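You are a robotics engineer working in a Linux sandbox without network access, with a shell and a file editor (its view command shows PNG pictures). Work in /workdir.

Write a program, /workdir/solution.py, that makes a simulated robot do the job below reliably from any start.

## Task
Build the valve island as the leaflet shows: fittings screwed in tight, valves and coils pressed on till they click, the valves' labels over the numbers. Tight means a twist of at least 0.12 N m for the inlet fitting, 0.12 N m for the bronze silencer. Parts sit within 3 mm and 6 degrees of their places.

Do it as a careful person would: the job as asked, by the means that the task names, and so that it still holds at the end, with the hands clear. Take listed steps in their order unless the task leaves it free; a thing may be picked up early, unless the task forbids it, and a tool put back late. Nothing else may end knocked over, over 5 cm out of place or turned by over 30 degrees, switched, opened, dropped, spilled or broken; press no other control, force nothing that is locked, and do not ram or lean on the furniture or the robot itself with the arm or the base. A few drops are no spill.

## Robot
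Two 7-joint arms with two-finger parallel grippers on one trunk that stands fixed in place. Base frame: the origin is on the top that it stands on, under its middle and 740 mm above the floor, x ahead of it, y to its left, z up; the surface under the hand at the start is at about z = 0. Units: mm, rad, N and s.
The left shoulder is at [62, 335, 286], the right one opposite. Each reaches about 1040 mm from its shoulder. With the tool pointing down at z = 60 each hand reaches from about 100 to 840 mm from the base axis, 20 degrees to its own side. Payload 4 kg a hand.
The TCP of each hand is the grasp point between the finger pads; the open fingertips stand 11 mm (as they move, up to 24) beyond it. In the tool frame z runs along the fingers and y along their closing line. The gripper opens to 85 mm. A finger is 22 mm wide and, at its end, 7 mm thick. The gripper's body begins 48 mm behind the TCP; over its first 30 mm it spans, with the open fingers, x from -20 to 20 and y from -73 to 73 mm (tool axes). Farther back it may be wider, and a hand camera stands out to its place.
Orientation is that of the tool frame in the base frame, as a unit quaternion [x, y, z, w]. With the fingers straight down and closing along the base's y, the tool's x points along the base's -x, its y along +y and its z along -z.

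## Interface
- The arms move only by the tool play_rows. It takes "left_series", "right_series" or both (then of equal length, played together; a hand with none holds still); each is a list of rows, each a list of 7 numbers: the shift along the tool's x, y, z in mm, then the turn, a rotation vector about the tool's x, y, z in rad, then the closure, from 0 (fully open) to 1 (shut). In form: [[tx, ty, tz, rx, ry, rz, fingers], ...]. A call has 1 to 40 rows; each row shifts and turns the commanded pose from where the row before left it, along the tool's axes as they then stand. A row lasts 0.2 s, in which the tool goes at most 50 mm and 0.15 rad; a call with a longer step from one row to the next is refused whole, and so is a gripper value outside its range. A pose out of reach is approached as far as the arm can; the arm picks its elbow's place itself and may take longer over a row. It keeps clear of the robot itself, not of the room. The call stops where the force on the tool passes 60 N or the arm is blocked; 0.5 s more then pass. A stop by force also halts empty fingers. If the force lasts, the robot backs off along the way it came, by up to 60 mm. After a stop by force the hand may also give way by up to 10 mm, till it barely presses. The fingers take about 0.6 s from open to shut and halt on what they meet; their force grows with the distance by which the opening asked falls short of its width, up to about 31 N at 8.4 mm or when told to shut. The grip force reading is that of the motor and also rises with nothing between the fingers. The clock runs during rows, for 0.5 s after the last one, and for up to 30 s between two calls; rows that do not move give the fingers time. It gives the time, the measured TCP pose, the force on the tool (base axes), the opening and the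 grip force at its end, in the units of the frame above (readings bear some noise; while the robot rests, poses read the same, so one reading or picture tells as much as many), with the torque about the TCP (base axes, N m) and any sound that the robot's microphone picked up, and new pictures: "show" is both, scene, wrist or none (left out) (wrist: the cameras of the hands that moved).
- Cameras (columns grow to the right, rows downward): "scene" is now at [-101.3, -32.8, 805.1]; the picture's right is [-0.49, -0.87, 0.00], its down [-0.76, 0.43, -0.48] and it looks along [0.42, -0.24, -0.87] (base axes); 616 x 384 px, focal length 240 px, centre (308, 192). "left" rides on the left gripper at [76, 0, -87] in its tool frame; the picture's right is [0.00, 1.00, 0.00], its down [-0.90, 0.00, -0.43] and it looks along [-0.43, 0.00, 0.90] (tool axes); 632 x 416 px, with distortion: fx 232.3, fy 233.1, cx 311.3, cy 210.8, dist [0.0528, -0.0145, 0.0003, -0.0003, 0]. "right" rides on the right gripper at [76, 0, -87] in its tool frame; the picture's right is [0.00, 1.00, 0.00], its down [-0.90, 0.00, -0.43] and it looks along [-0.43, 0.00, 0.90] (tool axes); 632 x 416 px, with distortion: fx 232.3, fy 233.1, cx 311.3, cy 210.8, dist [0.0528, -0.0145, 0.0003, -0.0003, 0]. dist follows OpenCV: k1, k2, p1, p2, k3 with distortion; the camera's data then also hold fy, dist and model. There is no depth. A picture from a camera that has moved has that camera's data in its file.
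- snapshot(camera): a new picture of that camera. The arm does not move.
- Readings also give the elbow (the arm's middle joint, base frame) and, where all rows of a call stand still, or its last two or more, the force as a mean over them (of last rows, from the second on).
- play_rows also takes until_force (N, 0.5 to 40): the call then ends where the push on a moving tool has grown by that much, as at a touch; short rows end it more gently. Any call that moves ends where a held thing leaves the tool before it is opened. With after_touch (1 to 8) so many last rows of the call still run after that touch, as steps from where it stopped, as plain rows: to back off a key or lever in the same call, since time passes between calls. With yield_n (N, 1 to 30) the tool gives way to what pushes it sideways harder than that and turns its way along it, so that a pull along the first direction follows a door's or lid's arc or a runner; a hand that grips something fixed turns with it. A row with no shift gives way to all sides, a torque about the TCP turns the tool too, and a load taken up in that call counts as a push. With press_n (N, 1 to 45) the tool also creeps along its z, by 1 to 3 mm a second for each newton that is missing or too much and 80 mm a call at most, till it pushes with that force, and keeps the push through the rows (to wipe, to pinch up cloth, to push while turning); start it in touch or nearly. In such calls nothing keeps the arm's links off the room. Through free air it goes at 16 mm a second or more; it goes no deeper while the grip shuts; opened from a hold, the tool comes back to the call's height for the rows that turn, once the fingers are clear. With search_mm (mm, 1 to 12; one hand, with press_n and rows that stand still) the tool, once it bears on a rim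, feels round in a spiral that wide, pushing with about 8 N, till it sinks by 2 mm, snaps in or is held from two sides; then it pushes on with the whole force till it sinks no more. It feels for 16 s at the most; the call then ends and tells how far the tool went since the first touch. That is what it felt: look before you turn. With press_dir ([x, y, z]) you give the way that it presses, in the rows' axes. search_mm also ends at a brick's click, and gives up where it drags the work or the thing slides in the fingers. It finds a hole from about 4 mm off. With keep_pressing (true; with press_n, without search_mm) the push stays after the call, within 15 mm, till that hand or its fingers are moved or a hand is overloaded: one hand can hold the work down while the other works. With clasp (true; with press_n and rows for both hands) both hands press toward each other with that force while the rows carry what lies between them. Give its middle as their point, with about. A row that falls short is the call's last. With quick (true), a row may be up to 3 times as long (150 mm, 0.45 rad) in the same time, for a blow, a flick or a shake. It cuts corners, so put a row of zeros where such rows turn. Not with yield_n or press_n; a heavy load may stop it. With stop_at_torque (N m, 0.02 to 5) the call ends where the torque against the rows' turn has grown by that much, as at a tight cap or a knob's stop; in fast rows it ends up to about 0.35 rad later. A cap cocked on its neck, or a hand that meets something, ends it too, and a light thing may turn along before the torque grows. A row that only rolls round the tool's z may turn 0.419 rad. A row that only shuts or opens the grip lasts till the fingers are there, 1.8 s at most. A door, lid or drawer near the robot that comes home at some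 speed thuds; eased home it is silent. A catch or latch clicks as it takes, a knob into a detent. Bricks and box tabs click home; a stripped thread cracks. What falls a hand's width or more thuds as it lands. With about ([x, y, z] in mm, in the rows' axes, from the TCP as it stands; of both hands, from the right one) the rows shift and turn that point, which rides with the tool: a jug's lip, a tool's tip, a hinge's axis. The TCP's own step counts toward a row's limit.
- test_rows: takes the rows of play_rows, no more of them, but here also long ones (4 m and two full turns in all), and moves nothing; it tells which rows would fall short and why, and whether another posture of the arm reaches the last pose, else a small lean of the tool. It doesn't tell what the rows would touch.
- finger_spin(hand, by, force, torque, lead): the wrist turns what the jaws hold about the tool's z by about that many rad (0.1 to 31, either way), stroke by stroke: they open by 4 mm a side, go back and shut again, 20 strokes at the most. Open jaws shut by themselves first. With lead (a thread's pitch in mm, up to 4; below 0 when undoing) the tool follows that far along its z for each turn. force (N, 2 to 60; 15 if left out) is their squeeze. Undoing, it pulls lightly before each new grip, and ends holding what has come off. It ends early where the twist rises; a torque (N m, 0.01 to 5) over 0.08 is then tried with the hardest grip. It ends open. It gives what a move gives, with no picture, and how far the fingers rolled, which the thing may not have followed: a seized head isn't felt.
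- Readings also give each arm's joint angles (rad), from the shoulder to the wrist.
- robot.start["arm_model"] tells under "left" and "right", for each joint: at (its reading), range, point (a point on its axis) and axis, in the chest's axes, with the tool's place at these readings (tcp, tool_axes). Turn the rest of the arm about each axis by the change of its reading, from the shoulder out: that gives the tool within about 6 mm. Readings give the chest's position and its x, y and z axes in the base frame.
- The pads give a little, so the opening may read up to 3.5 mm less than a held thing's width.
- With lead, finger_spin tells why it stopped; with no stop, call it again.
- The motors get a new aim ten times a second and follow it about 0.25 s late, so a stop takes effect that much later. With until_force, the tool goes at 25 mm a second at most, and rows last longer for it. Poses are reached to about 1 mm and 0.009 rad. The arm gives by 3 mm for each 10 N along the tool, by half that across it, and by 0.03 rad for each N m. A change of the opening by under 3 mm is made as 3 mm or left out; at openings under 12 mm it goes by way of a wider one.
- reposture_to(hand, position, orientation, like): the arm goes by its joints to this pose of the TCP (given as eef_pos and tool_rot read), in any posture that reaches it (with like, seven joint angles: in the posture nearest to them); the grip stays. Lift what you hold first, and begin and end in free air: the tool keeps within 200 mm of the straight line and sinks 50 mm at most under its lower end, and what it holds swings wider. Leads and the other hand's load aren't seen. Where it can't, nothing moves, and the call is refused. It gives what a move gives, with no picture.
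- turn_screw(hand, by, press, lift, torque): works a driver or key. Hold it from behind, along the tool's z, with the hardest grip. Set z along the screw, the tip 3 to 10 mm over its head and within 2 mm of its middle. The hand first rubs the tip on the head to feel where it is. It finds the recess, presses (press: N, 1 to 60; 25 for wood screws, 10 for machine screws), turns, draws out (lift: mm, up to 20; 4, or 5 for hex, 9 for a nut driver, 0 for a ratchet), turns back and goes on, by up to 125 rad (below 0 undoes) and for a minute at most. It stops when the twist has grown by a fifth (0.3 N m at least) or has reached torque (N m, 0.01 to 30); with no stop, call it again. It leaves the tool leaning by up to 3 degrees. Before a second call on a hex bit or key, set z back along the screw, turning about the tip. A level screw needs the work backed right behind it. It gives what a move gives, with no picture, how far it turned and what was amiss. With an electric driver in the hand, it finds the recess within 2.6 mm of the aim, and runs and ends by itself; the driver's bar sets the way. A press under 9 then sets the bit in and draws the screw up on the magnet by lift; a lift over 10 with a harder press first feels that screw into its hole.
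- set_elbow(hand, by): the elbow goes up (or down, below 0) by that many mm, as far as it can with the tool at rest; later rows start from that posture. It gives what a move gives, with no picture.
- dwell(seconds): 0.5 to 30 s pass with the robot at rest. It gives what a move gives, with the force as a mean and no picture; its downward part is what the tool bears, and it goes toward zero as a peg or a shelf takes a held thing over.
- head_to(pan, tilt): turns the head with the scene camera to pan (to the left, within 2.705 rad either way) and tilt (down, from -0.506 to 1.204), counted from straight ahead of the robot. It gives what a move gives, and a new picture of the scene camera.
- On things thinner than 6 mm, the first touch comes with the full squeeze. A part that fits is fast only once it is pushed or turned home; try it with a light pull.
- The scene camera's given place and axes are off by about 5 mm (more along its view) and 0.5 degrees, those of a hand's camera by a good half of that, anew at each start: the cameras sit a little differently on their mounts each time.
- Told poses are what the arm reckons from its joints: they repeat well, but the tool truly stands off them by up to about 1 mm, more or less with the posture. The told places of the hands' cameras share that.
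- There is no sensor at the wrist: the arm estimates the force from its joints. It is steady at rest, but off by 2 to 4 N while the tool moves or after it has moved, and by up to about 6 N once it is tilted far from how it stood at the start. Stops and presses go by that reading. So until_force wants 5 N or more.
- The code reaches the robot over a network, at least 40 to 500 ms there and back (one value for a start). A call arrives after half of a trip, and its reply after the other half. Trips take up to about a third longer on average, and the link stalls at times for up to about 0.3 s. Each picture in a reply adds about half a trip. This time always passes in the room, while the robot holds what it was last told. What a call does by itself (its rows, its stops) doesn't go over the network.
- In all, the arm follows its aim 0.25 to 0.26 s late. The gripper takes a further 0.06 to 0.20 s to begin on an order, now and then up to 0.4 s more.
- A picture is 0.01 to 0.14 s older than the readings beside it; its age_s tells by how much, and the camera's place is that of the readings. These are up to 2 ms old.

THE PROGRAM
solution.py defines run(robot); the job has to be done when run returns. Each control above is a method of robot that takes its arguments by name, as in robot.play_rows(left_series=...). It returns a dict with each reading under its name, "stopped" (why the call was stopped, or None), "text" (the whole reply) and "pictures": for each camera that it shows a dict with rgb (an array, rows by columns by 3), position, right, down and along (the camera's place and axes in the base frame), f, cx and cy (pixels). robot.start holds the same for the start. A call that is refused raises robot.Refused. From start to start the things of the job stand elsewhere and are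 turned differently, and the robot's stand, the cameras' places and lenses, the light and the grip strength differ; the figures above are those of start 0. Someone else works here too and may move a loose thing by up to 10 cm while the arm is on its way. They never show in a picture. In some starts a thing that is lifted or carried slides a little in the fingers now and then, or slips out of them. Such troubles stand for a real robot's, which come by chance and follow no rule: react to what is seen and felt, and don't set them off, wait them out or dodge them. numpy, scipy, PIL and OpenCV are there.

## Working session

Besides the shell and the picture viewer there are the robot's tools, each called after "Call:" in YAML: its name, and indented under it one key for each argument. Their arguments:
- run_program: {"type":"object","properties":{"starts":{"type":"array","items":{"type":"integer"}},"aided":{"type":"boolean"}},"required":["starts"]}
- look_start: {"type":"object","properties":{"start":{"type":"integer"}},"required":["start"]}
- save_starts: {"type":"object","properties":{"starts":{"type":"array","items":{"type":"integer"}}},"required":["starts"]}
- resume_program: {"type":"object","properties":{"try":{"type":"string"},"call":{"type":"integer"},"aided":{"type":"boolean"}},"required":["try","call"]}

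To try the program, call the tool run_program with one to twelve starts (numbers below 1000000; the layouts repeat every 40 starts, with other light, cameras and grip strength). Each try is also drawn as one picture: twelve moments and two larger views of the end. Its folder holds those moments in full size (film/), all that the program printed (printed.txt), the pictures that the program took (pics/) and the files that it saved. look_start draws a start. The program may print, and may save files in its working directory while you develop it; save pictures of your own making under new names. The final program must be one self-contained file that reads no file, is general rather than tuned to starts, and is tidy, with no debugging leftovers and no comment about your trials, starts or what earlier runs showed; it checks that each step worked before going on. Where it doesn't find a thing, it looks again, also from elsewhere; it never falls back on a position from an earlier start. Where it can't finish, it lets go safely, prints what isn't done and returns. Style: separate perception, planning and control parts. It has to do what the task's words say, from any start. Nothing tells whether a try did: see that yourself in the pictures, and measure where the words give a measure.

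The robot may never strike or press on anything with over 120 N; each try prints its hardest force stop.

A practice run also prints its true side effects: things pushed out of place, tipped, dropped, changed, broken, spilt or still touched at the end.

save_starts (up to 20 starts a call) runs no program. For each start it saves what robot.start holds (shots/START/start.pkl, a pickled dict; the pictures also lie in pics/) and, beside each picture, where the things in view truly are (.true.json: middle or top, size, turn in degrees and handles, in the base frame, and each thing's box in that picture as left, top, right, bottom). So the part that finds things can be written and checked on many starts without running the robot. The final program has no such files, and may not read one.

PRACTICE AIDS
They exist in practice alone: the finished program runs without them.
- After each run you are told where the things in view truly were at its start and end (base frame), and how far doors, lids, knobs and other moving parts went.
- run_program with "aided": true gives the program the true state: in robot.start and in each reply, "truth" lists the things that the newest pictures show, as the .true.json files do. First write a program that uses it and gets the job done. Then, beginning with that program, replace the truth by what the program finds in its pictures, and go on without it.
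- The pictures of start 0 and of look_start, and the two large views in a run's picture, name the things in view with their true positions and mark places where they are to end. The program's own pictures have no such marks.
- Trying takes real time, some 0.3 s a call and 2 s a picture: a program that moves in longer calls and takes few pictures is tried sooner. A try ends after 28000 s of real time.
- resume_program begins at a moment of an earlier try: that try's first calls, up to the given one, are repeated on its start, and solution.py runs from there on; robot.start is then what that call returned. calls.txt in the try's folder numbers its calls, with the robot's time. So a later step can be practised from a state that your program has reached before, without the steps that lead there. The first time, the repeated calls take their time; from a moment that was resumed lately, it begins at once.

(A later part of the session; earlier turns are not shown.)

```bash
cd /workdir && cat dev/p4_bench.py
```

```text
# --- The bench as it is known ---------------------------------------------------------

CELL, MAP_CORNER, MAP_SIZE = 10.0, np.array([-400.0, -1100.0]), (140, 220)
CELLS = np.dstack([(np.indices(MAP_SIZE).transpose(1, 2, 0) + 0.5) * CELL + MAP_CORNER, np.zeros(MAP_SIZE)])
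LEVELS, TALL, WALL = (25, 50, 80, 120, 170, 230), 290.0, 2000.0
SHARP = 1.75


def map_values(heights, points):
    """What a map of the bench, of any fineness, holds under these points."""
    cell = np.float32(CELL * MAP_SIZE[0] / len(heights))
    rows, columns = (np.clip((points[..., k] - MAP_CORNER[k]) / cell, 0, heights.shape[k] - 1).astype(int)
                     for k in (0, 1))
    return heights[rows, columns]


def draw_heights(heights, things):
    """Raises a map of the bench to the tops of these things."""
    cell = CELL * MAP_SIZE[0] / len(heights)
    pieces = [carry(T, np.vstack([solid.low, solid.high])) for shape, T in things for solid in shape.solids]
    drawn = np.zeros_like(heights)
    for corners in sorted(pieces, key=lambda corners: corners[:, 2].max()):
        outline = np.int32(16 * ((corners[:, :2] - MAP_CORNER) / cell - 0.5))[:, ::-1]
        cv2.fillConvexPoly(drawn, cv2.convexHull(outline.copy()), float(corners[:, 2].max()), shift=4)
    return np.maximum(heights, drawn)


def widened(heights, cells):
    return cv2.dilate(heights, cv2.getStructuringElement(cv2.MORPH_ELLIPSE, (2 * cells + 1,) * 2))


def footprint(things, cells):
    """The cells under these things and within so many cells of them."""
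    return widened(draw_heights(np.zeros(MAP_SIZE, np.float32), things), cells) > 0


def patches(mask, cells):
    """The parts of a map that are at least so many cells across."""
    core = cv2.erode(np.uint8(mask), np.ones((cells, cells)), anchor=(0, 0))
    return cv2.dilate(core, np.ones((cells, cells)), anchor=(cells - 1, cells - 1)) > 0


def around(place, reach):
    return np.linalg.norm((CELLS - place)[..., :2], axis=-1) < reach


def shaded(heights, eye, points):
    """Whether anything in a map of heights may stand between the eye and each point."""
    shares = np.linspace(0, 1, 40)[:, None, None] * min(1, TALL / eye[2])
    way = points + shares * (eye - points)
    return (way[..., 2] < map_values(heights, way)).any(0)


class Part:
    """A part as last seen. label is the evidence that its pose has the label at the right end."""

    def __init__(self, seen):
        self.kind, self.pose, self.scale, self.merit = seen.kind, seen.pose, seen.scale, seen.merit
        self.label = 0.0 if self.kind.stems else np.inf
        self.seat, self.hand, self.grasp = None, None, None
        self.failures, self.label_looks, self.is_vetted = Counter(), 0, False

    @property
    def middle(self):
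        return carry(self.pose, self.kind.shape.middle)

    def read_label(self, view):
        """Adds what the picture tells of a valve's ends; returns whether the pose had to be turned round."""
        if self.kind.stems:
            evidence = label_evidence if len(self.kind.stems) == 2 else stem_evidence
            self.label = min(self.label, 1.5) + evidence(view, self.kind, self.pose)
        if self.label >= 0:
            return False
        self.pose, self.label = self.pose @ turn(Z, np.pi), -self.label
        return True

    def overlaps(self, kind, T):
        corners = carry(inverse(self.pose) @ T, np.vstack([kind.shape.skin, kind.shape.middle]))
        return np.mean(self.kind.shape.depth(corners) < 1.0) > 0.1


class Bench:
    """The manifold, the rack and the parts, and maps of the rest.

    For each cell, ceiling is how high anything there may stand, bare whether the mat showed
    there at the last look, seen whether any look is still good, and sharpness that look's mm per pixel.
    """

    def __init__(self, robot_body):
        self.robot_body = robot_body
        self.manifold, self.rack, self.parts, self.lost = None, None, [], set()
        self.ceiling = np.float32(TALL * (CELLS[..., 0] > 0))
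        self.bare, self.seen = np.zeros(MAP_SIZE, bool), CELLS[..., 0] < 0
        self.sharpness = np.full(MAP_SIZE, np.inf)

    def fixtures(self):
        return [(shape, T) for shape, T in ((MANIFOLD, self.manifold), (RACK, self.rack)) if T is not None]

    def things(self, without=None):
        return self.fixtures() + [(part.kind.shape, part.pose) for part in self.parts if part is not without]

    def loose(self, kind=None):
        return [part for part in self.parts if not (part.seat or part.hand) and kind in (None, part.kind)]

    def unsure(self):
        return [part for part in self.loose() if part.merit < 0.25]

    def held(self):
        return next((part for part in self.parts if part.hand), None)

    def missing(self):
        return list(NEEDED - Counter(part.kind for part in self.parts))

    def is_filled(self, seat):
        return any(part.seat is seat for part in self.parts)

    def rack_places(self):
        """Where a fitting stands in each hole of the rack."""
        return [] if self.rack is None else [self.rack @ shift(*hole, RACK_TOP - THREAD) for hole in RACK_HOLES]

    def clutter(self):
        """The heights of the big things that have no part in the job."""
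        rest = np.where(footprint(self.things() + self.robot_body, 1), np.float32(0), self.ceiling)
        levels = [np.float32(level * patches(rest >= level, 6)) for level in (*LEVELS, TALL)]
        return np.minimum(rest, widened(np.max(levels, 0), 2))

    def searched_area(self):
        """Where loose parts may lie: round the manifold, on the mat or not seen yet."""
        mat = cv2.morphologyEx(np.uint8(self.bare), cv2.MORPH_CLOSE, np.ones((9, 9))) > 0
        near = (np.abs(carry(inverse(self.manifold), CELLS)[..., :2]) < (480, 620)).all(-1)
        return near & (mat & (self.clutter() == 0) | ~self.seen) & ~footprint(self.robot_body, 1)

    def strays(self):
        """Where something small lies that is not yet known."""
        if self.manifold is None:
            return np.zeros(MAP_SIZE, bool)
        unknown = (self.ceiling > 0) & self.searched_area() & ~footprint(self.things() + self.robot_body, 2)
        return patches(unknown, 2)

    def sighted_strays(self):
        return self.strays() & self.seen

    def unexplained(self):
        return self.strays() | patches(self.searched_area() & ~self.seen, 2)

    def obstacles(self):
        """The heights of all that is not a known thing, with a wall well short of the mat's far edge."""
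        heights = np.maximum(self.clutter(), np.minimum(self.ceiling, 50) * self.strays())
        heights[CELLS[..., 0] > CELLS[self.bare, 0].max(initial=700) - 70] = WALL
        return heights

    def carve(self, view):
        """Updates the maps. Where the mat shows behind a point, nothing stands as high as that point."""
        clear, covered = (change(view.paints["mat"], np.ones((3, 3))) for change in (cv2.erode, cv2.dilate))

        def shown(points):
            steep = unit(view.eye - points)[..., 2] > 0.25
            steep[steep] = view.shows(view.on_bench(points[steep]))
            return steep

        showing, pixels = shown(CELLS), view.project(CELLS)
        bare = showing & (sample(clear, pixels) > 0.6)
        new = showing & self.bare & (sample(covered, pixels) < 0.15) & (view.scale(CELLS) < 4)
        new[new] = ~shaded(widened(self.clutter(), 1), view.eye, CELLS[new])
        self.bare, self.seen = (self.bare | bare) & ~new, self.seen | showing
        self.ceiling[new], self.ceiling[bare] = TALL, 0
        for level in LEVELS:
            higher = self.ceiling > level
            points = CELLS[higher] + level * Z
            free = (sample(clear, view.project(points)) > 0.6) & shown(points)
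            self.ceiling[higher] = np.where(free, level, self.ceiling[higher])

    def absorb(self, view):
        """Learns from a hand's picture; returns the loose parts that it bears out."""
        view.things = self.things()
        if self.rack is None:
            self.find_rack(view)
        confirmed, doubted = self.recheck(view)
        view.things = self.fixtures() + [(part.kind.shape, part.pose) for part in self.parts if part not in doubted]
        self.carve(view)
        confirmed += self.discover(view, doubted)
        view.things = self.things()
        for part in confirmed:
            part.read_label(view)
        near = (view.scale(CELLS) < SHARP) & view.frames(CELLS, 20)
        near[near] = view.shows(CELLS[near])
        self.sharpness[near] = np.minimum(self.sharpness[near], view.scale(CELLS[near]))
        return confirmed

    def find_rack(self, view):
        rough, score = find_block(view, RACK, view.eye, 300)
        if score > 0.7 and view.scale(rough[:3, 3]) < SHARP:
            T, support = fit_block(view, RACK, rough)
            self.rack = T if support > 0.52 else None

    def recheck(self, view):
        """Sorts the loose parts that should show into those that do and those in doubt."""
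        confirmed, doubted = [], []
        for part in self.loose():
            if view.scale(part.middle) > SHARP or not view.frames(part.middle, 12):
                continue
            seen = Sighting(view, part.kind, part.pose)
            if seen.share > 0.5 and (seen.scale < 1.1 * part.scale or not seen.credible):
                seen = sight(view, part.kind, part.pose)
                seen = polished(view, seen) if seen.merit < 0.6 else seen
                if seen.credible:
                    part.pose, part.scale, part.merit = seen.pose, seen.scale, seen.merit
            if seen.credible:
                confirmed.append(part)
            elif seen.share > 0.7 and seen.paint < 0.3:
                self.forget(part)
            elif seen.share > 0.7:
                doubted.append(part)
        return confirmed, doubted

    def forget(self, part):
        """Drops a part that is no longer where it was; the bench round it wants a new look."""
        self.parts = [other for other in self.parts if other is not part]
        self.lost.add(part.kind)
        region = around(part.middle, 150) & self.searched_area()
        self.sharpness[region], self.seen[region] = np.inf, False

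    def lift(self, part):
        """Notes that the place where a part lay is free."""
        self.ceiling[footprint([(part.kind.shape, part.pose)], 2) & (self.clutter() == 0)] = 0

    def is_possible(self, seen):
        """Whether a sighting keeps out of the bench and the manifold."""
        points = carry(inverse(self.manifold) @ seen.pose, seen.kind.shape.skin)
        return np.mean(np.minimum(MANIFOLD.depth(points), points[:, 2]) < -4) < 0.1

    def discover(self, view, doubted):
        """Looks for the parts that are missing or unsure, and drops the entries that they replace."""
        unsure = doubted + self.unsure()
        known = [part for part in self.parts if part not in unsure and not part.hand]
        kinds = [kind for kind in NEEDED if kind in self.missing() + [part.kind for part in unsure]]
        if not kinds:
            return []
        view.things = self.fixtures() + [(part.kind.shape, part.pose) for part in self.parts if part not in unsure]
        taken = draw_heights(np.zeros(np.multiply(MAP_SIZE, 2), np.float32),
                             self.fixtures() + [(part.kind.shape, part.pose) for part in known])
        grid = ground(view.eye, 360, 3, 14)
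        allowed = ((view.scale(grid) < SHARP) & (map_values(taken, grid) == 0)
                   & map_values(self.searched_area(), grid))
        allowed[allowed] = view.shows(grid[allowed]) & ~shaded(self.clutter(), view.eye, grid[allowed])
        pixels = view.project(grid)
        sightings = [best_sighting(view, kind, seed) for kind in kinds
                     for seed in seeds(view, kind, grid, pixels, allowed)[:NEEDED[kind] + 2]]
        sightings += [sight(view, kind, place) for kind, place in product(kinds, self.rack_places())
                      if kind.family == "fitting" and view.scale(place[:3, 3]) < SHARP and view.frames(place[:3, 3])]
        found = []
        sightings = [seen for seen in sightings if seen and seen.convincing and self.is_possible(seen)]
        for seen in sorted(sightings, key=lambda seen: -seen.merit):
            rivals = [part for part in self.parts if not part.hand and part.overlaps(seen.kind, seen.pose)
                      or part.kind is seen.kind and NEEDED[seen.kind] == 1]
            if all(part in doubted or part in unsure and part.merit < seen.merit for part in rivals):
                found.append(Part(seen))
                found[-1].failures = sum((part.failures for part in rivals), Counter())
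                self.parts = [part for part in self.parts if part not in rivals] + found[-1:]
        return found

    def paint_clusters(self, views, kind, centre):
        """The places about a centre where pictures from different sides all show the paint of a kind's mark."""
        cells, paint = np.stack([ground(centre, 120, 4, z) for z in range(10, 100, 4)]), kind.mark.paint
        alike = [(part.kind.shape, part.pose) for part in self.parts if part.kind.mark.paint == paint]
        alike += [(shape, T) for shape, T in self.fixtures() if shape.solids[0].paint == paint]
        hull, places = np.ones(cells.shape[:-1]), []
        for view in map(copy, views):
            view.things = alike
            hull *= view.likelihood(paint, view.project(cells)) * view.shows(view.on_bench(cells))
        hull = gaussian_filter(hull, 1.2)
        while hull.max() > 0.12 and len(places) < 5:
            place = cells.reshape(-1, 3)[hull.argmax()]
            for _ in range(3):
                near = np.linalg.norm(cells - place, axis=-1) < kind.shape.radius
                place = np.average(cells[near], 0, hull[near] ** 2)
            hull[near] = 0
            places.append(place)
        return places

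    def discover_fallen(self, views, kind, centre):
        """Looks in pictures from different sides for a part that has fallen on to the things about a place.

        A part of the manifold's own paint is sought all over the deck, by its edges.
        """
        places, reach = self.paint_clusters(views, kind, centre), 12
        sightings = [sight_anyhow(views, kind, place) for place in places]
        if kind.mark.paint == MANIFOLD.solids[0].paint:
            places, reach = [centre + y * self.manifold[:3, 1] for y in (-55, 0, 55)], 30
        sightings += [sight_on_deck(views, kind, place, reach) for place in places
                      if place[2] > DECK and MANIFOLD.depth(carry(inverse(self.manifold), (*place[:2], DECK))) < 15]
        best = best_of(seen for seen in sightings if seen.credible and seen.merit > 0.2 and seen.edge > 0.35
                       and self.is_possible(seen) and not any(part.overlaps(kind, seen.pose) for part in self.parts))
        if best:
            self.parts.append(Part(best))
            for view in views:
                self.parts[-1].read_label(view)


def locate_seat(view, bench, shape):
    """The pose of the manifold or the rack as this picture has it, so that the hand's own errors cancel."""
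    T = bench.manifold if shape is MANIFOLD else bench.rack
    pieces = [(view, shape, np.eye(4))]
    pieces += [(view, part.kind.shape, part.seat.place) for part in bench.parts
               if shape is MANIFOLD and part.seat and part.kind.family == "valve"]
    return refine(pieces, lambda values: T @ twist((*values[:2], 0, 0, 0, values[2])),
                  (1.5, 1.5, 0.005), (4, 3, 2, 1.5))


def locate_in_hand(view, kind, tool, grasp):
    """A held part's pose, seeing whether it has slid or tipped between the pads.

    One picture tells little of a small part's distance, so its shift is put down to a slide
    along the fingers. A part counts as tipped only where that fits clearly better.
    """
    view, shape, is_small = copy(view), kind.shape, kind.family != "valve"
    view.robot, view.things = [(finger_outline(grasp.width), tool)], []
    expected = tool @ inverse(grasp.tool)
    gripped = best_roll(view, kind, expected)
    pivot = pose(tool[:3, :3], carry(gripped, shape.middle))

    def slid(motion):
        return pivot @ twist(motion) @ inverse(pivot) @ gripped

    def motion_of(T):
        moved = inverse(pivot) @ T @ inverse(gripped) @ pivot
        return np.r_[moved[:3, 3], rotation_between(np.eye(4), moved)]

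    def best_fit(tips):
        trials = np.array([slid((x, 0, z, 0, tip, 0)) for x, z, tip in lattice((9, 0.75), (10, 2), (tips, 5 * DEG))])
        fits = [refine([(view, shape, np.eye(4))], lambda values: slid(motion_of(start) + values),
                       (2, 0.4, 2, 0.001, 0.001 + tips / 6, 0.001), (3, 2, 1.5, 1.2))
                for start in [gripped] + likeliest(view, shape, gripped, trials, 4)]
        return max((edge_support(view, shape, T) - np.linalg.norm(motion_of(T)[:3] / (40, 40, 50)) - tips / 3,
                    tuple(motion_of(T))) for T in fits)

    rolls_instead = is_small and abs(grasp.tool[2, 1]) > 0.7
    x, y, z, _, tip, _ = max(map(best_fit, [0] if rolls_instead else [0, 20 * DEG]))[1]
    if is_small:
        across = unit(np.cross(carry(inverse(tool), pivot[:3, 3]) - HAND_CAMERA[:3, 3], Y))
        likely = across * (1, 0, 5)
        x, _, z = likely * ((x, y, z) @ across) / (likely @ across)
    return slid((x, y, z, 0, tip, 0)) @ inverse(gripped) @ expected
```

```bash
cd /workdir && cat dev/p5_plan.py
```

```text
# ======================================================================================
# Planning
# ======================================================================================

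# --- Grasps ---------------------------------------------------------------------------

Grasp = namedtuple("Grasp", "tool width gap toll fits")
"""The tool's pose in a part's frame and the part's width there.

gap is how much wider the fingers come in, toll how much the grasp is shunned,
and fits whether the part can be fitted from it.
"""

HOVER = 65.0
STEEPEST = np.cos(66 * DEG)
WIDE_GAP, NARROW_GAP = 16, 7
HEXAGON_GRIP, HEXAGON_WIDTH, SLIGHT_LEAN = THREAD + 3, 23, 3


def pinches(frame, leans, span, depth, width, toll=0.0, fitting=()):
    """Grasps that close along the frame's y on what reaches over a span of its z.

    The hand leans from z towards x, with its camera on either side. The pads stay within
    the span and go no further than depth beyond the axis. From the fitting leans the part can be fitted.
    """
    grasps = []
    for lean, camera in product(leans, (1, -1)):
        sine, cosine = np.sin(lean * DEG), np.cos(lean * DEG)
        approach = -X * sine - Z * cosine
        height = span[0] + 11 * abs(sine) if lean <= 90 else span[1] - 11 * sine
        tip = X * np.sign(lean) * min(11 * abs(cosine) - depth, 0) + Z * height
        tool = frame @ aim(approach, camera * np.cross(Y, -approach), tip - approach * finger_reach(width))
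        grasps.append(Grasp(tool, width, WIDE_GAP, toll + (lean / 30) ** 2 * (lean in fitting), lean in fitting))
    return grasps


def valve_grasps(stems):
    """By the sides of its body, by a stem, and from its top to its base."""
    grasps = [grasp for lean in (0, 15, -15, 30, -30)
              for grasp in pinches(np.eye(4), [lean], (15 - abs(lean) / 5, None), 11, 20, fitting=[lean])]
    for x, side in product(stems, (1, -1)):
        frame, span = shift(x) @ turn(Z, side * 90 * DEG), (VALVE_TOP + 1.5, None)
        grasps += pinches(frame, (25, 35, 45, 55, 65), span, 8, 9) + pinches(frame, (0, 78, 90), span, 8, 9, 0.5)
    for x, side in product((0, -15, -30) if len(stems) == 1 else (0,), (1, -1)):
        frame = shift(x, 0, VALVE_TOP / 2) @ turn(X, side * 90 * DEG)
        grasps += pinches(frame, (0, 25, -25, 45, -45), (-7, None), 11, 26, abs(x) / 30)
    return grasps


def coil_grasps():
    """From any side as it stands, and across its axis as it lies."""
    grasps = [grasp for roll, lean in product(range(0, 360, 30), (0, 15, 30, 45)) if lean or roll < 180
              for grasp in pinches(turn(Z, roll * DEG), [lean], (7 - lean / 12, None), 11, 22, fitting=(0, 15, 30))]
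    return grasps + pinches(np.eye(4), (55, 65, 90, 125, 145), (2, COIL_HEIGHT - 2), 9, 22, 0.5)


def fitting_grasps(head):
    """By the hexagon, and for want of room by the head, by the thread or from end to end."""
    length, head_width = head.high[0, 2], round(2 * head.low[0, 0])
    grasps = [grasp for roll, lean in product(range(0, 360, 30), (0, 15, 30)) if lean or roll < 180
              for grasp in pinches(turn(Z, roll * DEG), [lean], (HEXAGON_GRIP - lean / 15, None), 11, HEXAGON_WIDTH,
                                   fitting=[0])]
    grasps += [grasp for roll in range(0, 360, 30) for grasp in pinches(
        turn(Z, roll * DEG), [SLIGHT_LEAN], (HEXAGON_GRIP, None), 11, HEXAGON_WIDTH, 3.0, fitting=[SLIGHT_LEAN])]
    grasps += pinches(np.eye(4), (35, 45, 55, 65, 90, 125, 145), (THREAD + 1.5, 30), 9, HEXAGON_WIDTH)
    grasps += pinches(np.eye(4), (45, 65, 90), (22, None), 6, head_width, 1.5)
    grasps += pinches(np.eye(4), (92, 115, 135), (None, THREAD - 1), 8, 12, 2.5)
    ends = aim(X, Y, length / 2 * Z)
    return grasps + pinches(ends, (0, 15, -15, 30, -30, 45, -45), (-6, None), 11, round(length), 1.5)


@lru_cache(maxsize=None)
def grasps_of(kind):
    """The plain grasps, and for cramped places the same narrower, shallower or to one side."""
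    plain = {"valve": lambda: valve_grasps(kind.stems), "coil": coil_grasps,
             "fitting": lambda: fitting_grasps(kind.shape.solids[-1])}[kind.family]()
    shifts = [(0, 0), (0, 5)] if kind.family == "valve" else [(0, 0), (6, 0), (-6, 0), (0, 5)]
    return plain + [Grasp(grasp.tool @ shift(aside, 0, -back), grasp.width, NARROW_GAP,
                          grasp.toll + 2 + (abs(aside) + back) / 6, False)
                    for grasp, (aside, back) in product(plain, shifts)]


def style_of(kind, grasp):
    """What tells grasps apart, but for the side from which they take a round part."""
    return (*grasp.tool[slice(3) if kind.family == "valve" else 2].round(2).flat, grasp.gap)


def grasp_frame(kind, T):
    """A part's pose without the roll that makes no odds: a round part lies with its x axis up."""
    if kind.family == "valve":
        return T
    return aim(T[:3, 2], Z if rest_of(T) == "lying" else X, T[:3, 3])


def narrowed(part, width):
    """A held part's grasp once the fingers have closed further, as from a fitting's hexagon on to its head."""
    along = (9 if width > 14 else -9) * (part.kind.family == "fitting")
    return part.grasp._replace(tool=shift(z=along) @ part.grasp.tool, width=round(width))


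def regrasped(part, tool):
    """A held part's grasp as it has come out. A part that has tipped much cannot be fitted from it."""
    held, limit = inverse(part.pose) @ tool, 15 if part.kind.family == "fitting" else 40
    return part.grasp._replace(tool=held, fits=part.grasp.fits and -held[2, 2] > np.cos(limit * DEG))


# --- Free room ------------------------------------------------------------------------

def surface(solids, spacing):
    points = [point for solid in solids for point, _, _ in solid.skin(spacing)]
    points += [a + share * (b - a) for solid in solids for a, b, *_ in solid.edges()
               for share in (0, *middles(np.linalg.norm(b - a), spacing), 1)]
    return np.unique(np.round(np.array(points) / 2), axis=0).astype(np.float32) * 2


@lru_cache(maxsize=None)
def hand_points(opening, spacing=25):
    """Points over the hand's surface, closer together on the fingertips."""
    tips = fingers(opening, [(11, (0, 7), (0, 12))])
    corners = np.vstack([ring for solid in tips for ring in (solid.low, solid.high)])
    return np.vstack([surface(hand_solids(opening) + CAMERA_BODY, spacing), surface(tips, spacing / 2), corners])


@lru_cache(maxsize=None)
def grasping_points(width, gap):
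    """Points over the room that the hand takes as it comes in along its axis and shuts."""
    hand, shut = hand_points(width + gap, 12), hand_points(width, 12)
    return np.vstack([shut[shut[:, 2] > 10]] + [hand - back * Z for back in (0, HOVER / 2, HOVER)])


@lru_cache(maxsize=None)
def part_points(kind):
    return surface(kind.shape.solids, 12)


def load_points(kind, grasp):
    """Points over the hand and the part that it holds."""
    return np.vstack([hand_points(grasp.width), carry(inverse(grasp.tool), part_points(kind))])


Route = namedtuple("Route", "rise postures drop")
"""Straight up by rise, from posture to posture by the joints, and straight down by drop."""

STANCES = [(swivel, wrist) for wrist in (1, -1) for swivel in (0, 0.35, -0.35, 0.7, -0.7)]
MARGIN, LEAST_MARGIN, LOWEST_WAY = 15, 3, 60


def sweep(start, goal):
    """How far the joint that turns most has to turn."""
    return np.abs(goal - start).max(-1)


class Room:
    """The room over the bench as one arm finds it: what it can reach, and by which way."""

    def __init__(self, arm, obstacles, things):
        self.arm, self.floors = arm, {}
        fine = draw_heights(cv2.resize(obstacles, None, fx=5, fy=5, interpolation=cv2.INTER_NEAREST), things)
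        tall = cv2.resize(widened(obstacles * (obstacles > 100), 2), None, fx=5, fy=5, interpolation=cv2.INTER_NEAREST)
        self.exact, self.close = np.uint16(fine), np.uint16(np.maximum(widened(fine, 1), tall))
        self.coarse = cv2.dilate(fine, np.ones((5, 5)))[2::5, 2::5].copy()
        self.for_links = widened(self.coarse, 5) + 55

    def fits(self, tool, points, barely=False):
        points = carry(tool, points)
        return bool((points[:, 2] > map_values(self.exact if barely else self.close, points)).all())

    def low_links(self, joints):
        """For each posture, at how many points the links come too near to something."""
        axes = self.arm.forward(joints)[1]
        spans = [(axes[:, 1], axes[:, 3], (0.5, 0.65, 0.8)), (axes[:, 3], axes[:, 5], (0, 0.2, 0.4, 0.6, 0.8)),
                 (axes[:, 5], axes[:, 6], (0, 0.3, 0.6))]
        points = np.array([a + share * (b - a) for a, b, shares in spans for share in shares])
        return (points[..., 2] < map_values(self.for_links, points)).sum(0)

    def passes(self, start, goal, points, margin=MARGIN):
        """Whether hand, load and links keep clear between two postures, or steadily get clear."""
        if margin not in self.floors:
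            self.floors[margin] = np.maximum(widened(self.coarse, margin // 10) + margin, LOWEST_WAY)
        joints = np.linspace(start, goal, 2 + int(np.abs(goal - start) @ (18, 18, 14, 14, 9, 9, 4)))
        tools = np.float32(self.arm.forward(joints)[0])
        points = np.float32(points) @ tools[:, :3, :3].swapaxes(1, 2) + tools[:, None, :3, 3]
        low = (points[..., 2] < map_values(self.floors[margin], points)).sum(1) + self.low_links(joints)
        return not low[-1] and bool((np.diff(low) <= 0).all())

    def postures(self, moves):
        """For each short move (a few tool poses), the cost and the postures of its best stance."""
        count, length = moves.shape[:2]
        best, postures = np.full(count, np.inf), np.zeros((count, length, 7))
        for swivel, wrist in STANCES:
            toll = 0.8 * swivel ** 2 + 0.6 * (wrist < 0)
            open_ = np.flatnonzero(best > toll)
            joints = self.arm.backward(moves[open_].reshape(-1, 4, 4), swivel, wrist).reshape(-1, length, 7)
            slack = np.minimum(joints - self.arm.limits[:, 0], self.arm.limits[:, 1] - joints).min(1)
            bent = np.abs(joints[..., [3, 5]]).min(1)
            cost = toll + (np.maximum(1 - slack / 0.45, 0) ** 2).sum(1) * 2 + np.maximum(1 - bent / 0.45, 0).sum(1)
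            sound = (slack > 0.025).all(1) & (np.ptp(joints, axis=1) < 0.9).all(1) & (bent[:, 0] > 0.2)
            better = sound & (cost < best[open_])
            best[open_[better]], postures[open_[better]] = cost[better], joints[better]
        return best, postures

    def lifts(self, joints):
        """The heights to which the tool can go straight up, each with its posture."""
        heights = np.array([0, 40, 90, 160, 240, 330])
        tool = self.arm.forward(joints)[0][0]
        ways = self.arm.backward(np.array([raised(tool, height) for height in heights]),
                                 self.arm.swivel(joints), np.sign(joints[5]))
        ways = joints + ways - ways[0]
        sound = (sweep(ways[:-1], ways[1:]) < 0.8) & self.arm.allows(ways[1:], 0.02)
        return [(0, joints)] + list(zip(heights[1:], ways[1:]))[:np.cumprod(sound).sum()]

    def is_open(self, joints, points, barely):
        """Whether a posture can be come to from above."""
        return any(self.passes(high, high, points, LEAST_MARGIN if barely else MARGIN) for _, high in self.lifts(joints))

    def route(self, start, goal, points, margin=MARGIN):
        """The shortest and lowest way from one posture to another, by way of high ones if need be, or None."""
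        firsts, lasts = self.lifts(start), self.lifts(goal)
        vias = [(0, np.r_[via[:6], (start[6] + goal[6]) / 2]) for via in self.arm.vias]
        heights, postures = map(np.array, zip(*firsts, *vias, *lasts))
        tolls = 0.004 * self.arm.forward(postures)[0][:, 2, 3] + 0.3 * (heights > 0)
        starts, ends = np.arange(len(firsts)), np.arange(len(postures))[-len(lasts):]

        @lru_cache(maxsize=None)
        def passes(a, b):
            return self.passes(postures[a], postures[b], points, margin)

        tolls[starts] += [3 * (not passes(k, k)) for k in starts]
        costs = sweep(postures[:, None], postures) + 0.5 + tolls[:, None] + tolls
        costs[:, starts] = costs[ends] = costs[:, [k for k in ends if not passes(k, k)]] = np.inf
        for _ in range(200):
            totals, before, _ = dijkstra(costs, indices=starts, min_only=True, return_predecessors=True)
            way = [ends[totals[ends].argmin()]]
            if np.isinf(totals[way[0]]):
                break
            while before[way[0]] >= 0:
                way.insert(0, before[way[0]])
            blocked = [(a, b) for a, b in zip(way, way[1:]) if not passes(a, b)]
            if not blocked:
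                return Route(heights[way[0]], postures[way], heights[way[-1]])
            for a, b in blocked:
                costs[a if passes(b, b) else slice(None), b] = np.inf
        return None


# --- What to do next ------------------------------------------------------------------

Trip = namedtuple("Trip", "hand tool posture points load")
"""Where a hand is to go, with points over all that it moves, and the part that it carries."""
Stage = namedtuple("Stage", "seat places tolls")
"""The poses among which a part may be put next, each with a cost of its own."""
Offer = namedtuple("Offer", "cost hand grasp postures")
Transfer = namedtuple("Transfer", "cost hand grasp seat place pick_postures put_postures")
Errand = namedtuple("Errand", "part stages transfer")

YAWS = [turn(Z, yaw * DEG) for yaw in range(0, 360, 30)]


def stage_of(seat, places):
    """A list with the stage of these poses and tolls, empty if there are none."""
    return [Stage(seat, *map(np.array, zip(*places)))] if places else []


def near_moves(tools):
    """Each tool pose with the poses behind it and above it from which it is come to."""
    return np.stack([tools, tools @ shift(z=-HOVER), shift(z=HOVER) @ tools], 1)


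def is_steep(tools):
    return -tools[..., 2, 2] > STEEPEST


def in_port(part, transfer):
    """Whether a fitting already stands in the port to which it is to go."""
    offset = part.pose[:3, 3] - transfer.place[:3, 3]
    return bool(transfer.seat) and part.kind.family == "fitting" and (np.abs(offset) < (3, 3, THREAD + 3)).all()


def screwing_pose(tool, fitting):
    """The tool pose for turning a fitting: centred on its hexagon, and leaning no more than slightly."""
    upright = aim(-Z, tool[:3, 0], tool[:3, 3])
    axes = blend(upright, tool, SLIGHT_LEAN * DEG / max(angle_between(upright, tool), SLIGHT_LEAN * DEG))
    return pose(axes[:3, :3], fitting[:3, 3] + HEXAGON_GRIP * Z) @ shift(z=-finger_reach(HEXAGON_WIDTH))


def in_rack(place):
    return rest_of(place) == "upright" and 1 < place[2, 3] < RACK_TOP


class Planner:
    """Chooses hands, grasps, places and ways, for the bench and the arms as they stand.

    busy is the hand at work; the other one waits in its parked posture.
    """

    def __init__(self, arms, bench, joints, busy):
        self.arms, self.bench, self.joints, self.busy = arms, bench, joints, busy
        self.obstacles, self.rooms, self.to_come = bench.obstacles(), {}, []

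    def after(self, hand, posture):
        """The planner for when that hand has come to that posture."""
        later = copy(self)
        later.joints, later.busy = {**self.joints, hand: posture}, hand
        return later

    def room(self, hand, without=None):
        if (hand, without) not in self.rooms:
            other = next(name for name in HANDS if name != hand)
            posture = self.joints[other] if self.busy is None else self.arms[other].parked(self.joints[other])
            things = self.bench.things(without) + self.bench.robot_body + self.arms[other].outline(posture, 0)
            self.rooms[hand, without] = Room(self.arms[hand], self.obstacles, things + self.to_come)
        return self.rooms[hand, without]

    def effort(self, hand, postures):
        """The cost of getting to these postures, with that of a change of hands."""
        return 0.25 * sweep(self.joints[hand], postures) + 1.2 * (hand != self.busy)

    def route(self, trip, margin=MARGIN):
        return self.room(trip.hand, trip.load).route(self.joints[trip.hand], trip.posture, trip.points, margin)

    def parking(self, hand):
        posture = self.arms[hand].parked(self.joints[hand])
        return Trip(hand, self.arms[hand].forward(posture)[0][0], posture, hand_points(FULL_OPENING), None)

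    def look(self, target, far, facing=None, shun=()):
        """A trip that brings a camera about that far from the target, or None.

        It looks from the side that the target is facing, if given, and not from the sides to shun.
        """
        ray, tools, tolls = unit(HAND_CAMERA[:3, 2] - 0.17 * HAND_CAMERA[:3, 1]), [], []
        for yaw, lean, further in product(YAWS, (0, -20, 20, -35), (1, 1.2, 1.45)):
            T = yaw @ aim(-Z, X) @ turn(Y, lean * DEG)
            back = -T[:3, :3] @ ray
            if facing is None or back @ facing > 0.5:
                tools.append(shift(*(target + back * far * further - carry(T, HAND_CAMERA[:3, 3]))) @ T)
                tolls.append(abs(lean) / 40 + 5 * (further - 1) + 3 * sum(back @ side > 0.8 for side in shun))
        points, trials = hand_points(FULL_OPENING), []
        for hand in HANDS:
            costs, postures = self.room(hand).postures(np.array(tools)[:, None])
            costs += tolls + self.effort(hand, postures[:, 0])
            trials += [(costs[k], Trip(hand, tools[k], postures[k, 0], points, None))
                       for k in np.flatnonzero(np.isfinite(costs))]

        def sees(trip):
            room, eye = self.room(trip.hand), carry(trip.tool, HAND_CAMERA[:3, 3])
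            line = np.linspace(target + 45 * unit(eye - target), eye, 40)
            line = line[map_values(self.bench.seen, line)]
            return room.fits(np.eye(4), line) and room.passes(trip.posture, trip.posture, points)

        trips = (trip for _, trip in sorted(trials, key=lambda trial: trial[0]))
        return next(filter(self.route, islice(filter(sees, trips), 6)), None)

    def spots(self, part, away):
        """Well seen places on the bare mat with room for a part, and how cramped each is."""
        bench = self.bench
        taken = footprint(bench.things(part) + bench.robot_body, 0) | (self.obstacles > 0)
        taken |= widened(self.obstacles, 7) > 100
        free = bench.bare & bench.searched_area() & (bench.sharpness < SHARP) & ~taken & ~around(part.middle, away)
        room = cv2.distanceTransform(np.uint8(free), cv2.DIST_L2, 5) * CELL
        least, spots = part.kind.shape.radius + 12, []
        worth = np.minimum(room, least + 40) - 0.04 * np.linalg.norm(CELLS - bench.manifold[:3, 3], axis=-1)
        worth[room < least] = -np.inf
        while len(spots) < 20 and np.isfinite(worth.max()):
            cell = np.unravel_index(worth.argmax(), MAP_SIZE)
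            spots.append((CELLS[cell], max(1 - (room[cell] - least) / 40, 0)))
            worth[around(CELLS[cell], 90)] = -np.inf
        return spots

    def stages(self, part, seat, away=0):
        """The part's seat, if given, then the places where it may stand, then those where it may lie."""
        kind, bench, stages = part.kind, self.bench, []
        goal = bench.manifold @ seat.place if seat else part.pose
        if seat:
            stages += stage_of(seat, [(goal @ yaw, 0.0) for yaw in YAWS[:1 if kind.family == "valve" else None]])
        for rest in ("upright", "lying"):
            rests = [grasp_frame(kind, resting) for resting in kind.rests if rest_of(resting) == rest]
            places = self.bench_places(part, rests, goal, away)
            if rest == "upright" and kind.family == "fitting":
                places += [(hole @ yaw, -3.0) for hole, yaw in product(bench.rack_places(), YAWS)]
            stages += stage_of(None, places)
        return stages

    def bench_places(self, part, rests, goal, away=0):
        """Poses on free spots, each with a toll for being cramped and far from a goal."""
        return [(shift(*spot) @ yaw @ resting, cramped + 0.002 * np.linalg.norm(spot - goal[:3, 3]))
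                for (spot, cramped), yaw, resting in product(self.spots(part, away), YAWS, rests)]

    def admits(self, part, hand, grasp, place, postures, gap):
        """Whether hand and arm have room at a place of the part, with the fingers that much wider.

        On the manifold, the fingertips that hold a valve go into the gaps between the stations.
        """
        room, tool, barely = self.room(hand, part), place @ grasp.tool, grasp.gap == NARROW_GAP
        between = part.kind.family == "valve" and grasp.fits and abs(place[2, 3] - DECK) < 3
        return (room.fits(raised(tool, 14 * between), grasping_points(grasp.width, gap), barely)
                and not room.low_links(postures).any()
                and room.is_open(postures[1], hand_points(grasp.width + gap), barely))

    def is_vacant(self, part, place):
        """Whether no other loose part lies at a place, and the mat is bare if it is on the bench."""
        points = carry(place, part_points(part.kind))
        others = [other for other in self.bench.loose() if other is not part and distance(other.pose, place) < 130]
        return (all(other.kind.shape.depth(carry(inverse(other.pose), points)).min() > 4 for other in others)
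                and (points[:, 2].min() > 2.5 or map_values(self.bench.bare, points).all()))

    def offers(self, part, start, stage):
        """The best grasps by which a part can be taken from a pose and might be put at a stage."""
        frame, grasps, offers = grasp_frame(part.kind, start), grasps_of(part.kind), []
        tools = frame @ np.array([grasp.tool for grasp in grasps])
        ups = np.unique(stage.places[:, 2, :3].round(2), axis=0)
        steep = is_steep(tools) & (-ups @ frame[:3, :3].T @ tools[:, :3, 2].T > STEEPEST).any(0)
        chosen = [k for k in np.flatnonzero(steep) if grasps[k].fits or not stage.seat]
        grasps, tools = [grasps[k] for k in chosen], tools[chosen]
        for hand in HANDS if chosen else ():
            costs, postures = self.room(hand, part).postures(near_moves(tools))
            costs += self.effort(hand, postures[:, 1]) + 1.5 * (1 + tools[:, 2, 2])
            costs += [grasp.toll + 1.5 * part.failures[hand, id(grasp)] for grasp in grasps]
            styles = Counter()
            for k in np.argsort(costs)[:np.isfinite(costs).sum()]:
                style = style_of(part.kind, grasps[k])
                if styles[style] < 2 and self.admits(part, hand, grasps[k], frame, postures[k], grasps[k].gap):
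                    styles[style] += 1
                    offers.append(Offer(costs[k], hand, grasps[k], postures[k]))
                if styles.total() == (8 if stage.seat else 6):
                    break
        return offers

    def transfers(self, part, offers, stage):
        """The transfers to a stage for which there is reach and room, the cheapest first."""
        trials = []
        for cost, hand, grasp, here in offers:
            tools = stage.places @ grasp.tool
            steep = np.flatnonzero(is_steep(tools) & (grasp.fits or not stage.seat))
            costs, postures = self.room(hand, part).postures(near_moves(tools[steep]))
            costs += cost + stage.tolls[steep] + 0.25 * sweep(here[2], postures[:, 2]) + 1.5 * (1 + tools[steep, 2, 2])
            trials += [Transfer(total, hand, grasp, stage.seat, stage.places[k], here, there)
                       for total, k, there in zip(costs, steep, postures) if np.isfinite(total)]
        for transfer in sorted(trials, key=lambda trial: trial.cost)[:600]:
            if self.has_room(part, transfer):
                yield transfer

    def has_room(self, part, transfer):
        _, hand, grasp, _, place, _, postures = transfer
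        return self.admits(part, hand, grasp, raised(place, 1.5), postures, NARROW_GAP) and self.is_vacant(part, place)

    def cheapest(self, part, offers, stages):
        """The cheapest transfer to the last stage, counting the way on through the others, or None."""
        found, tried = [], []
        for transfer in self.transfers(part, offers, stages[-1]):
            cost, hand, grasp, _, place, here, there = transfer
            frame = grasp_frame(part.kind, place)
            if len(stages) > 1 and any(np.allclose(frame, other) for other in tried):
                continue
            tried.append(frame)
            if len(stages) > 1:
                later = self.after(hand, there[1])
                onward = later.cheapest(part, later.offers(part, place, stages[-2]), stages[:-1])
                cost += onward.cost if onward else np.inf
            if np.isfinite(cost) and self.room(hand, part).route(here[2], there[2], load_points(part.kind, grasp)):
                found.append(transfer._replace(cost=cost))
            if len(found) > 3 * (len(stages) == 2) or len(tried) > 24:
                break
        return min(found, key=lambda transfer: transfer.cost, default=None)

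    def transfer(self, part, stages):
        """The transfer that brings a part to the earliest stage that it can, or None."""
        options = (self.cheapest(part, self.offers(part, part.pose, stages[k]), stages[:k + 1])
                   for k in range(len(stages)))
        return next(filter(None, options), None)

    def delivery(self, part, stages):
        """Where a part in the hand goes: as far as can be, else anywhere, at worst as it hangs; None if nowhere."""
        offers = [Offer(0.0, part.hand, part.grasp, np.tile(self.joints[part.hand], (3, 1)))]
        lowest = carry(part.pose @ part.grasp.tool, load_points(part.kind, part.grasp))[:, 2].min()
        hanging = shift(*-part.middle[:2], -lowest) @ part.pose
        resorts = stages[1:] + stage_of(None, self.bench_places(part, [hanging], part.pose))
        choices = [stages[:k + 1] for k in range(len(stages))] + [[stage] for stage in resorts]
        return next(filter(None, (self.cheapest(part, offers, chosen) for chosen in choices)), None)

    def removal(self, part):
        """The errand of putting a part down further off, or None."""
        for stage in self.stages(part, None, away=150):
            transfer = self.transfer(part, [stage])
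            if transfer:
                return Errand(part, [stage], transfer)
        return None

    def clearing(self, part):
        """The removal of a loose neighbour of a hemmed-in part, or None."""
        gaps = {other: np.linalg.norm(other.middle - part.middle) for other in self.bench.loose() if other is not part}
        return next(filter(None, (self.removal(other) for other in sorted(gaps, key=gaps.get) if gaps[other] < 130)), None)

    def gets_hemmed_in(self, part):
        """Whether the parts that are fitted before it will make a part much harder to take."""
        turn_comes = max((k for k, seat in enumerate(SEATS) if seat.kind is part.kind), default=0)
        later = copy(self)
        later.rooms, later.to_come = {}, [(seat.kind.shape, self.bench.manifold @ seat.place) for seat in SEATS[:turn_comes]]
        if all(distance(part.pose, T) > 140 for _, T in later.to_come):
            return False
        stages = self.stages(part, None)
        now, then = (min((offer.cost for stage in stages for offer in planner.offers(part, part.pose, stage)), default=np.inf)
                     for planner in (self, later))
        return then > now + 2
```

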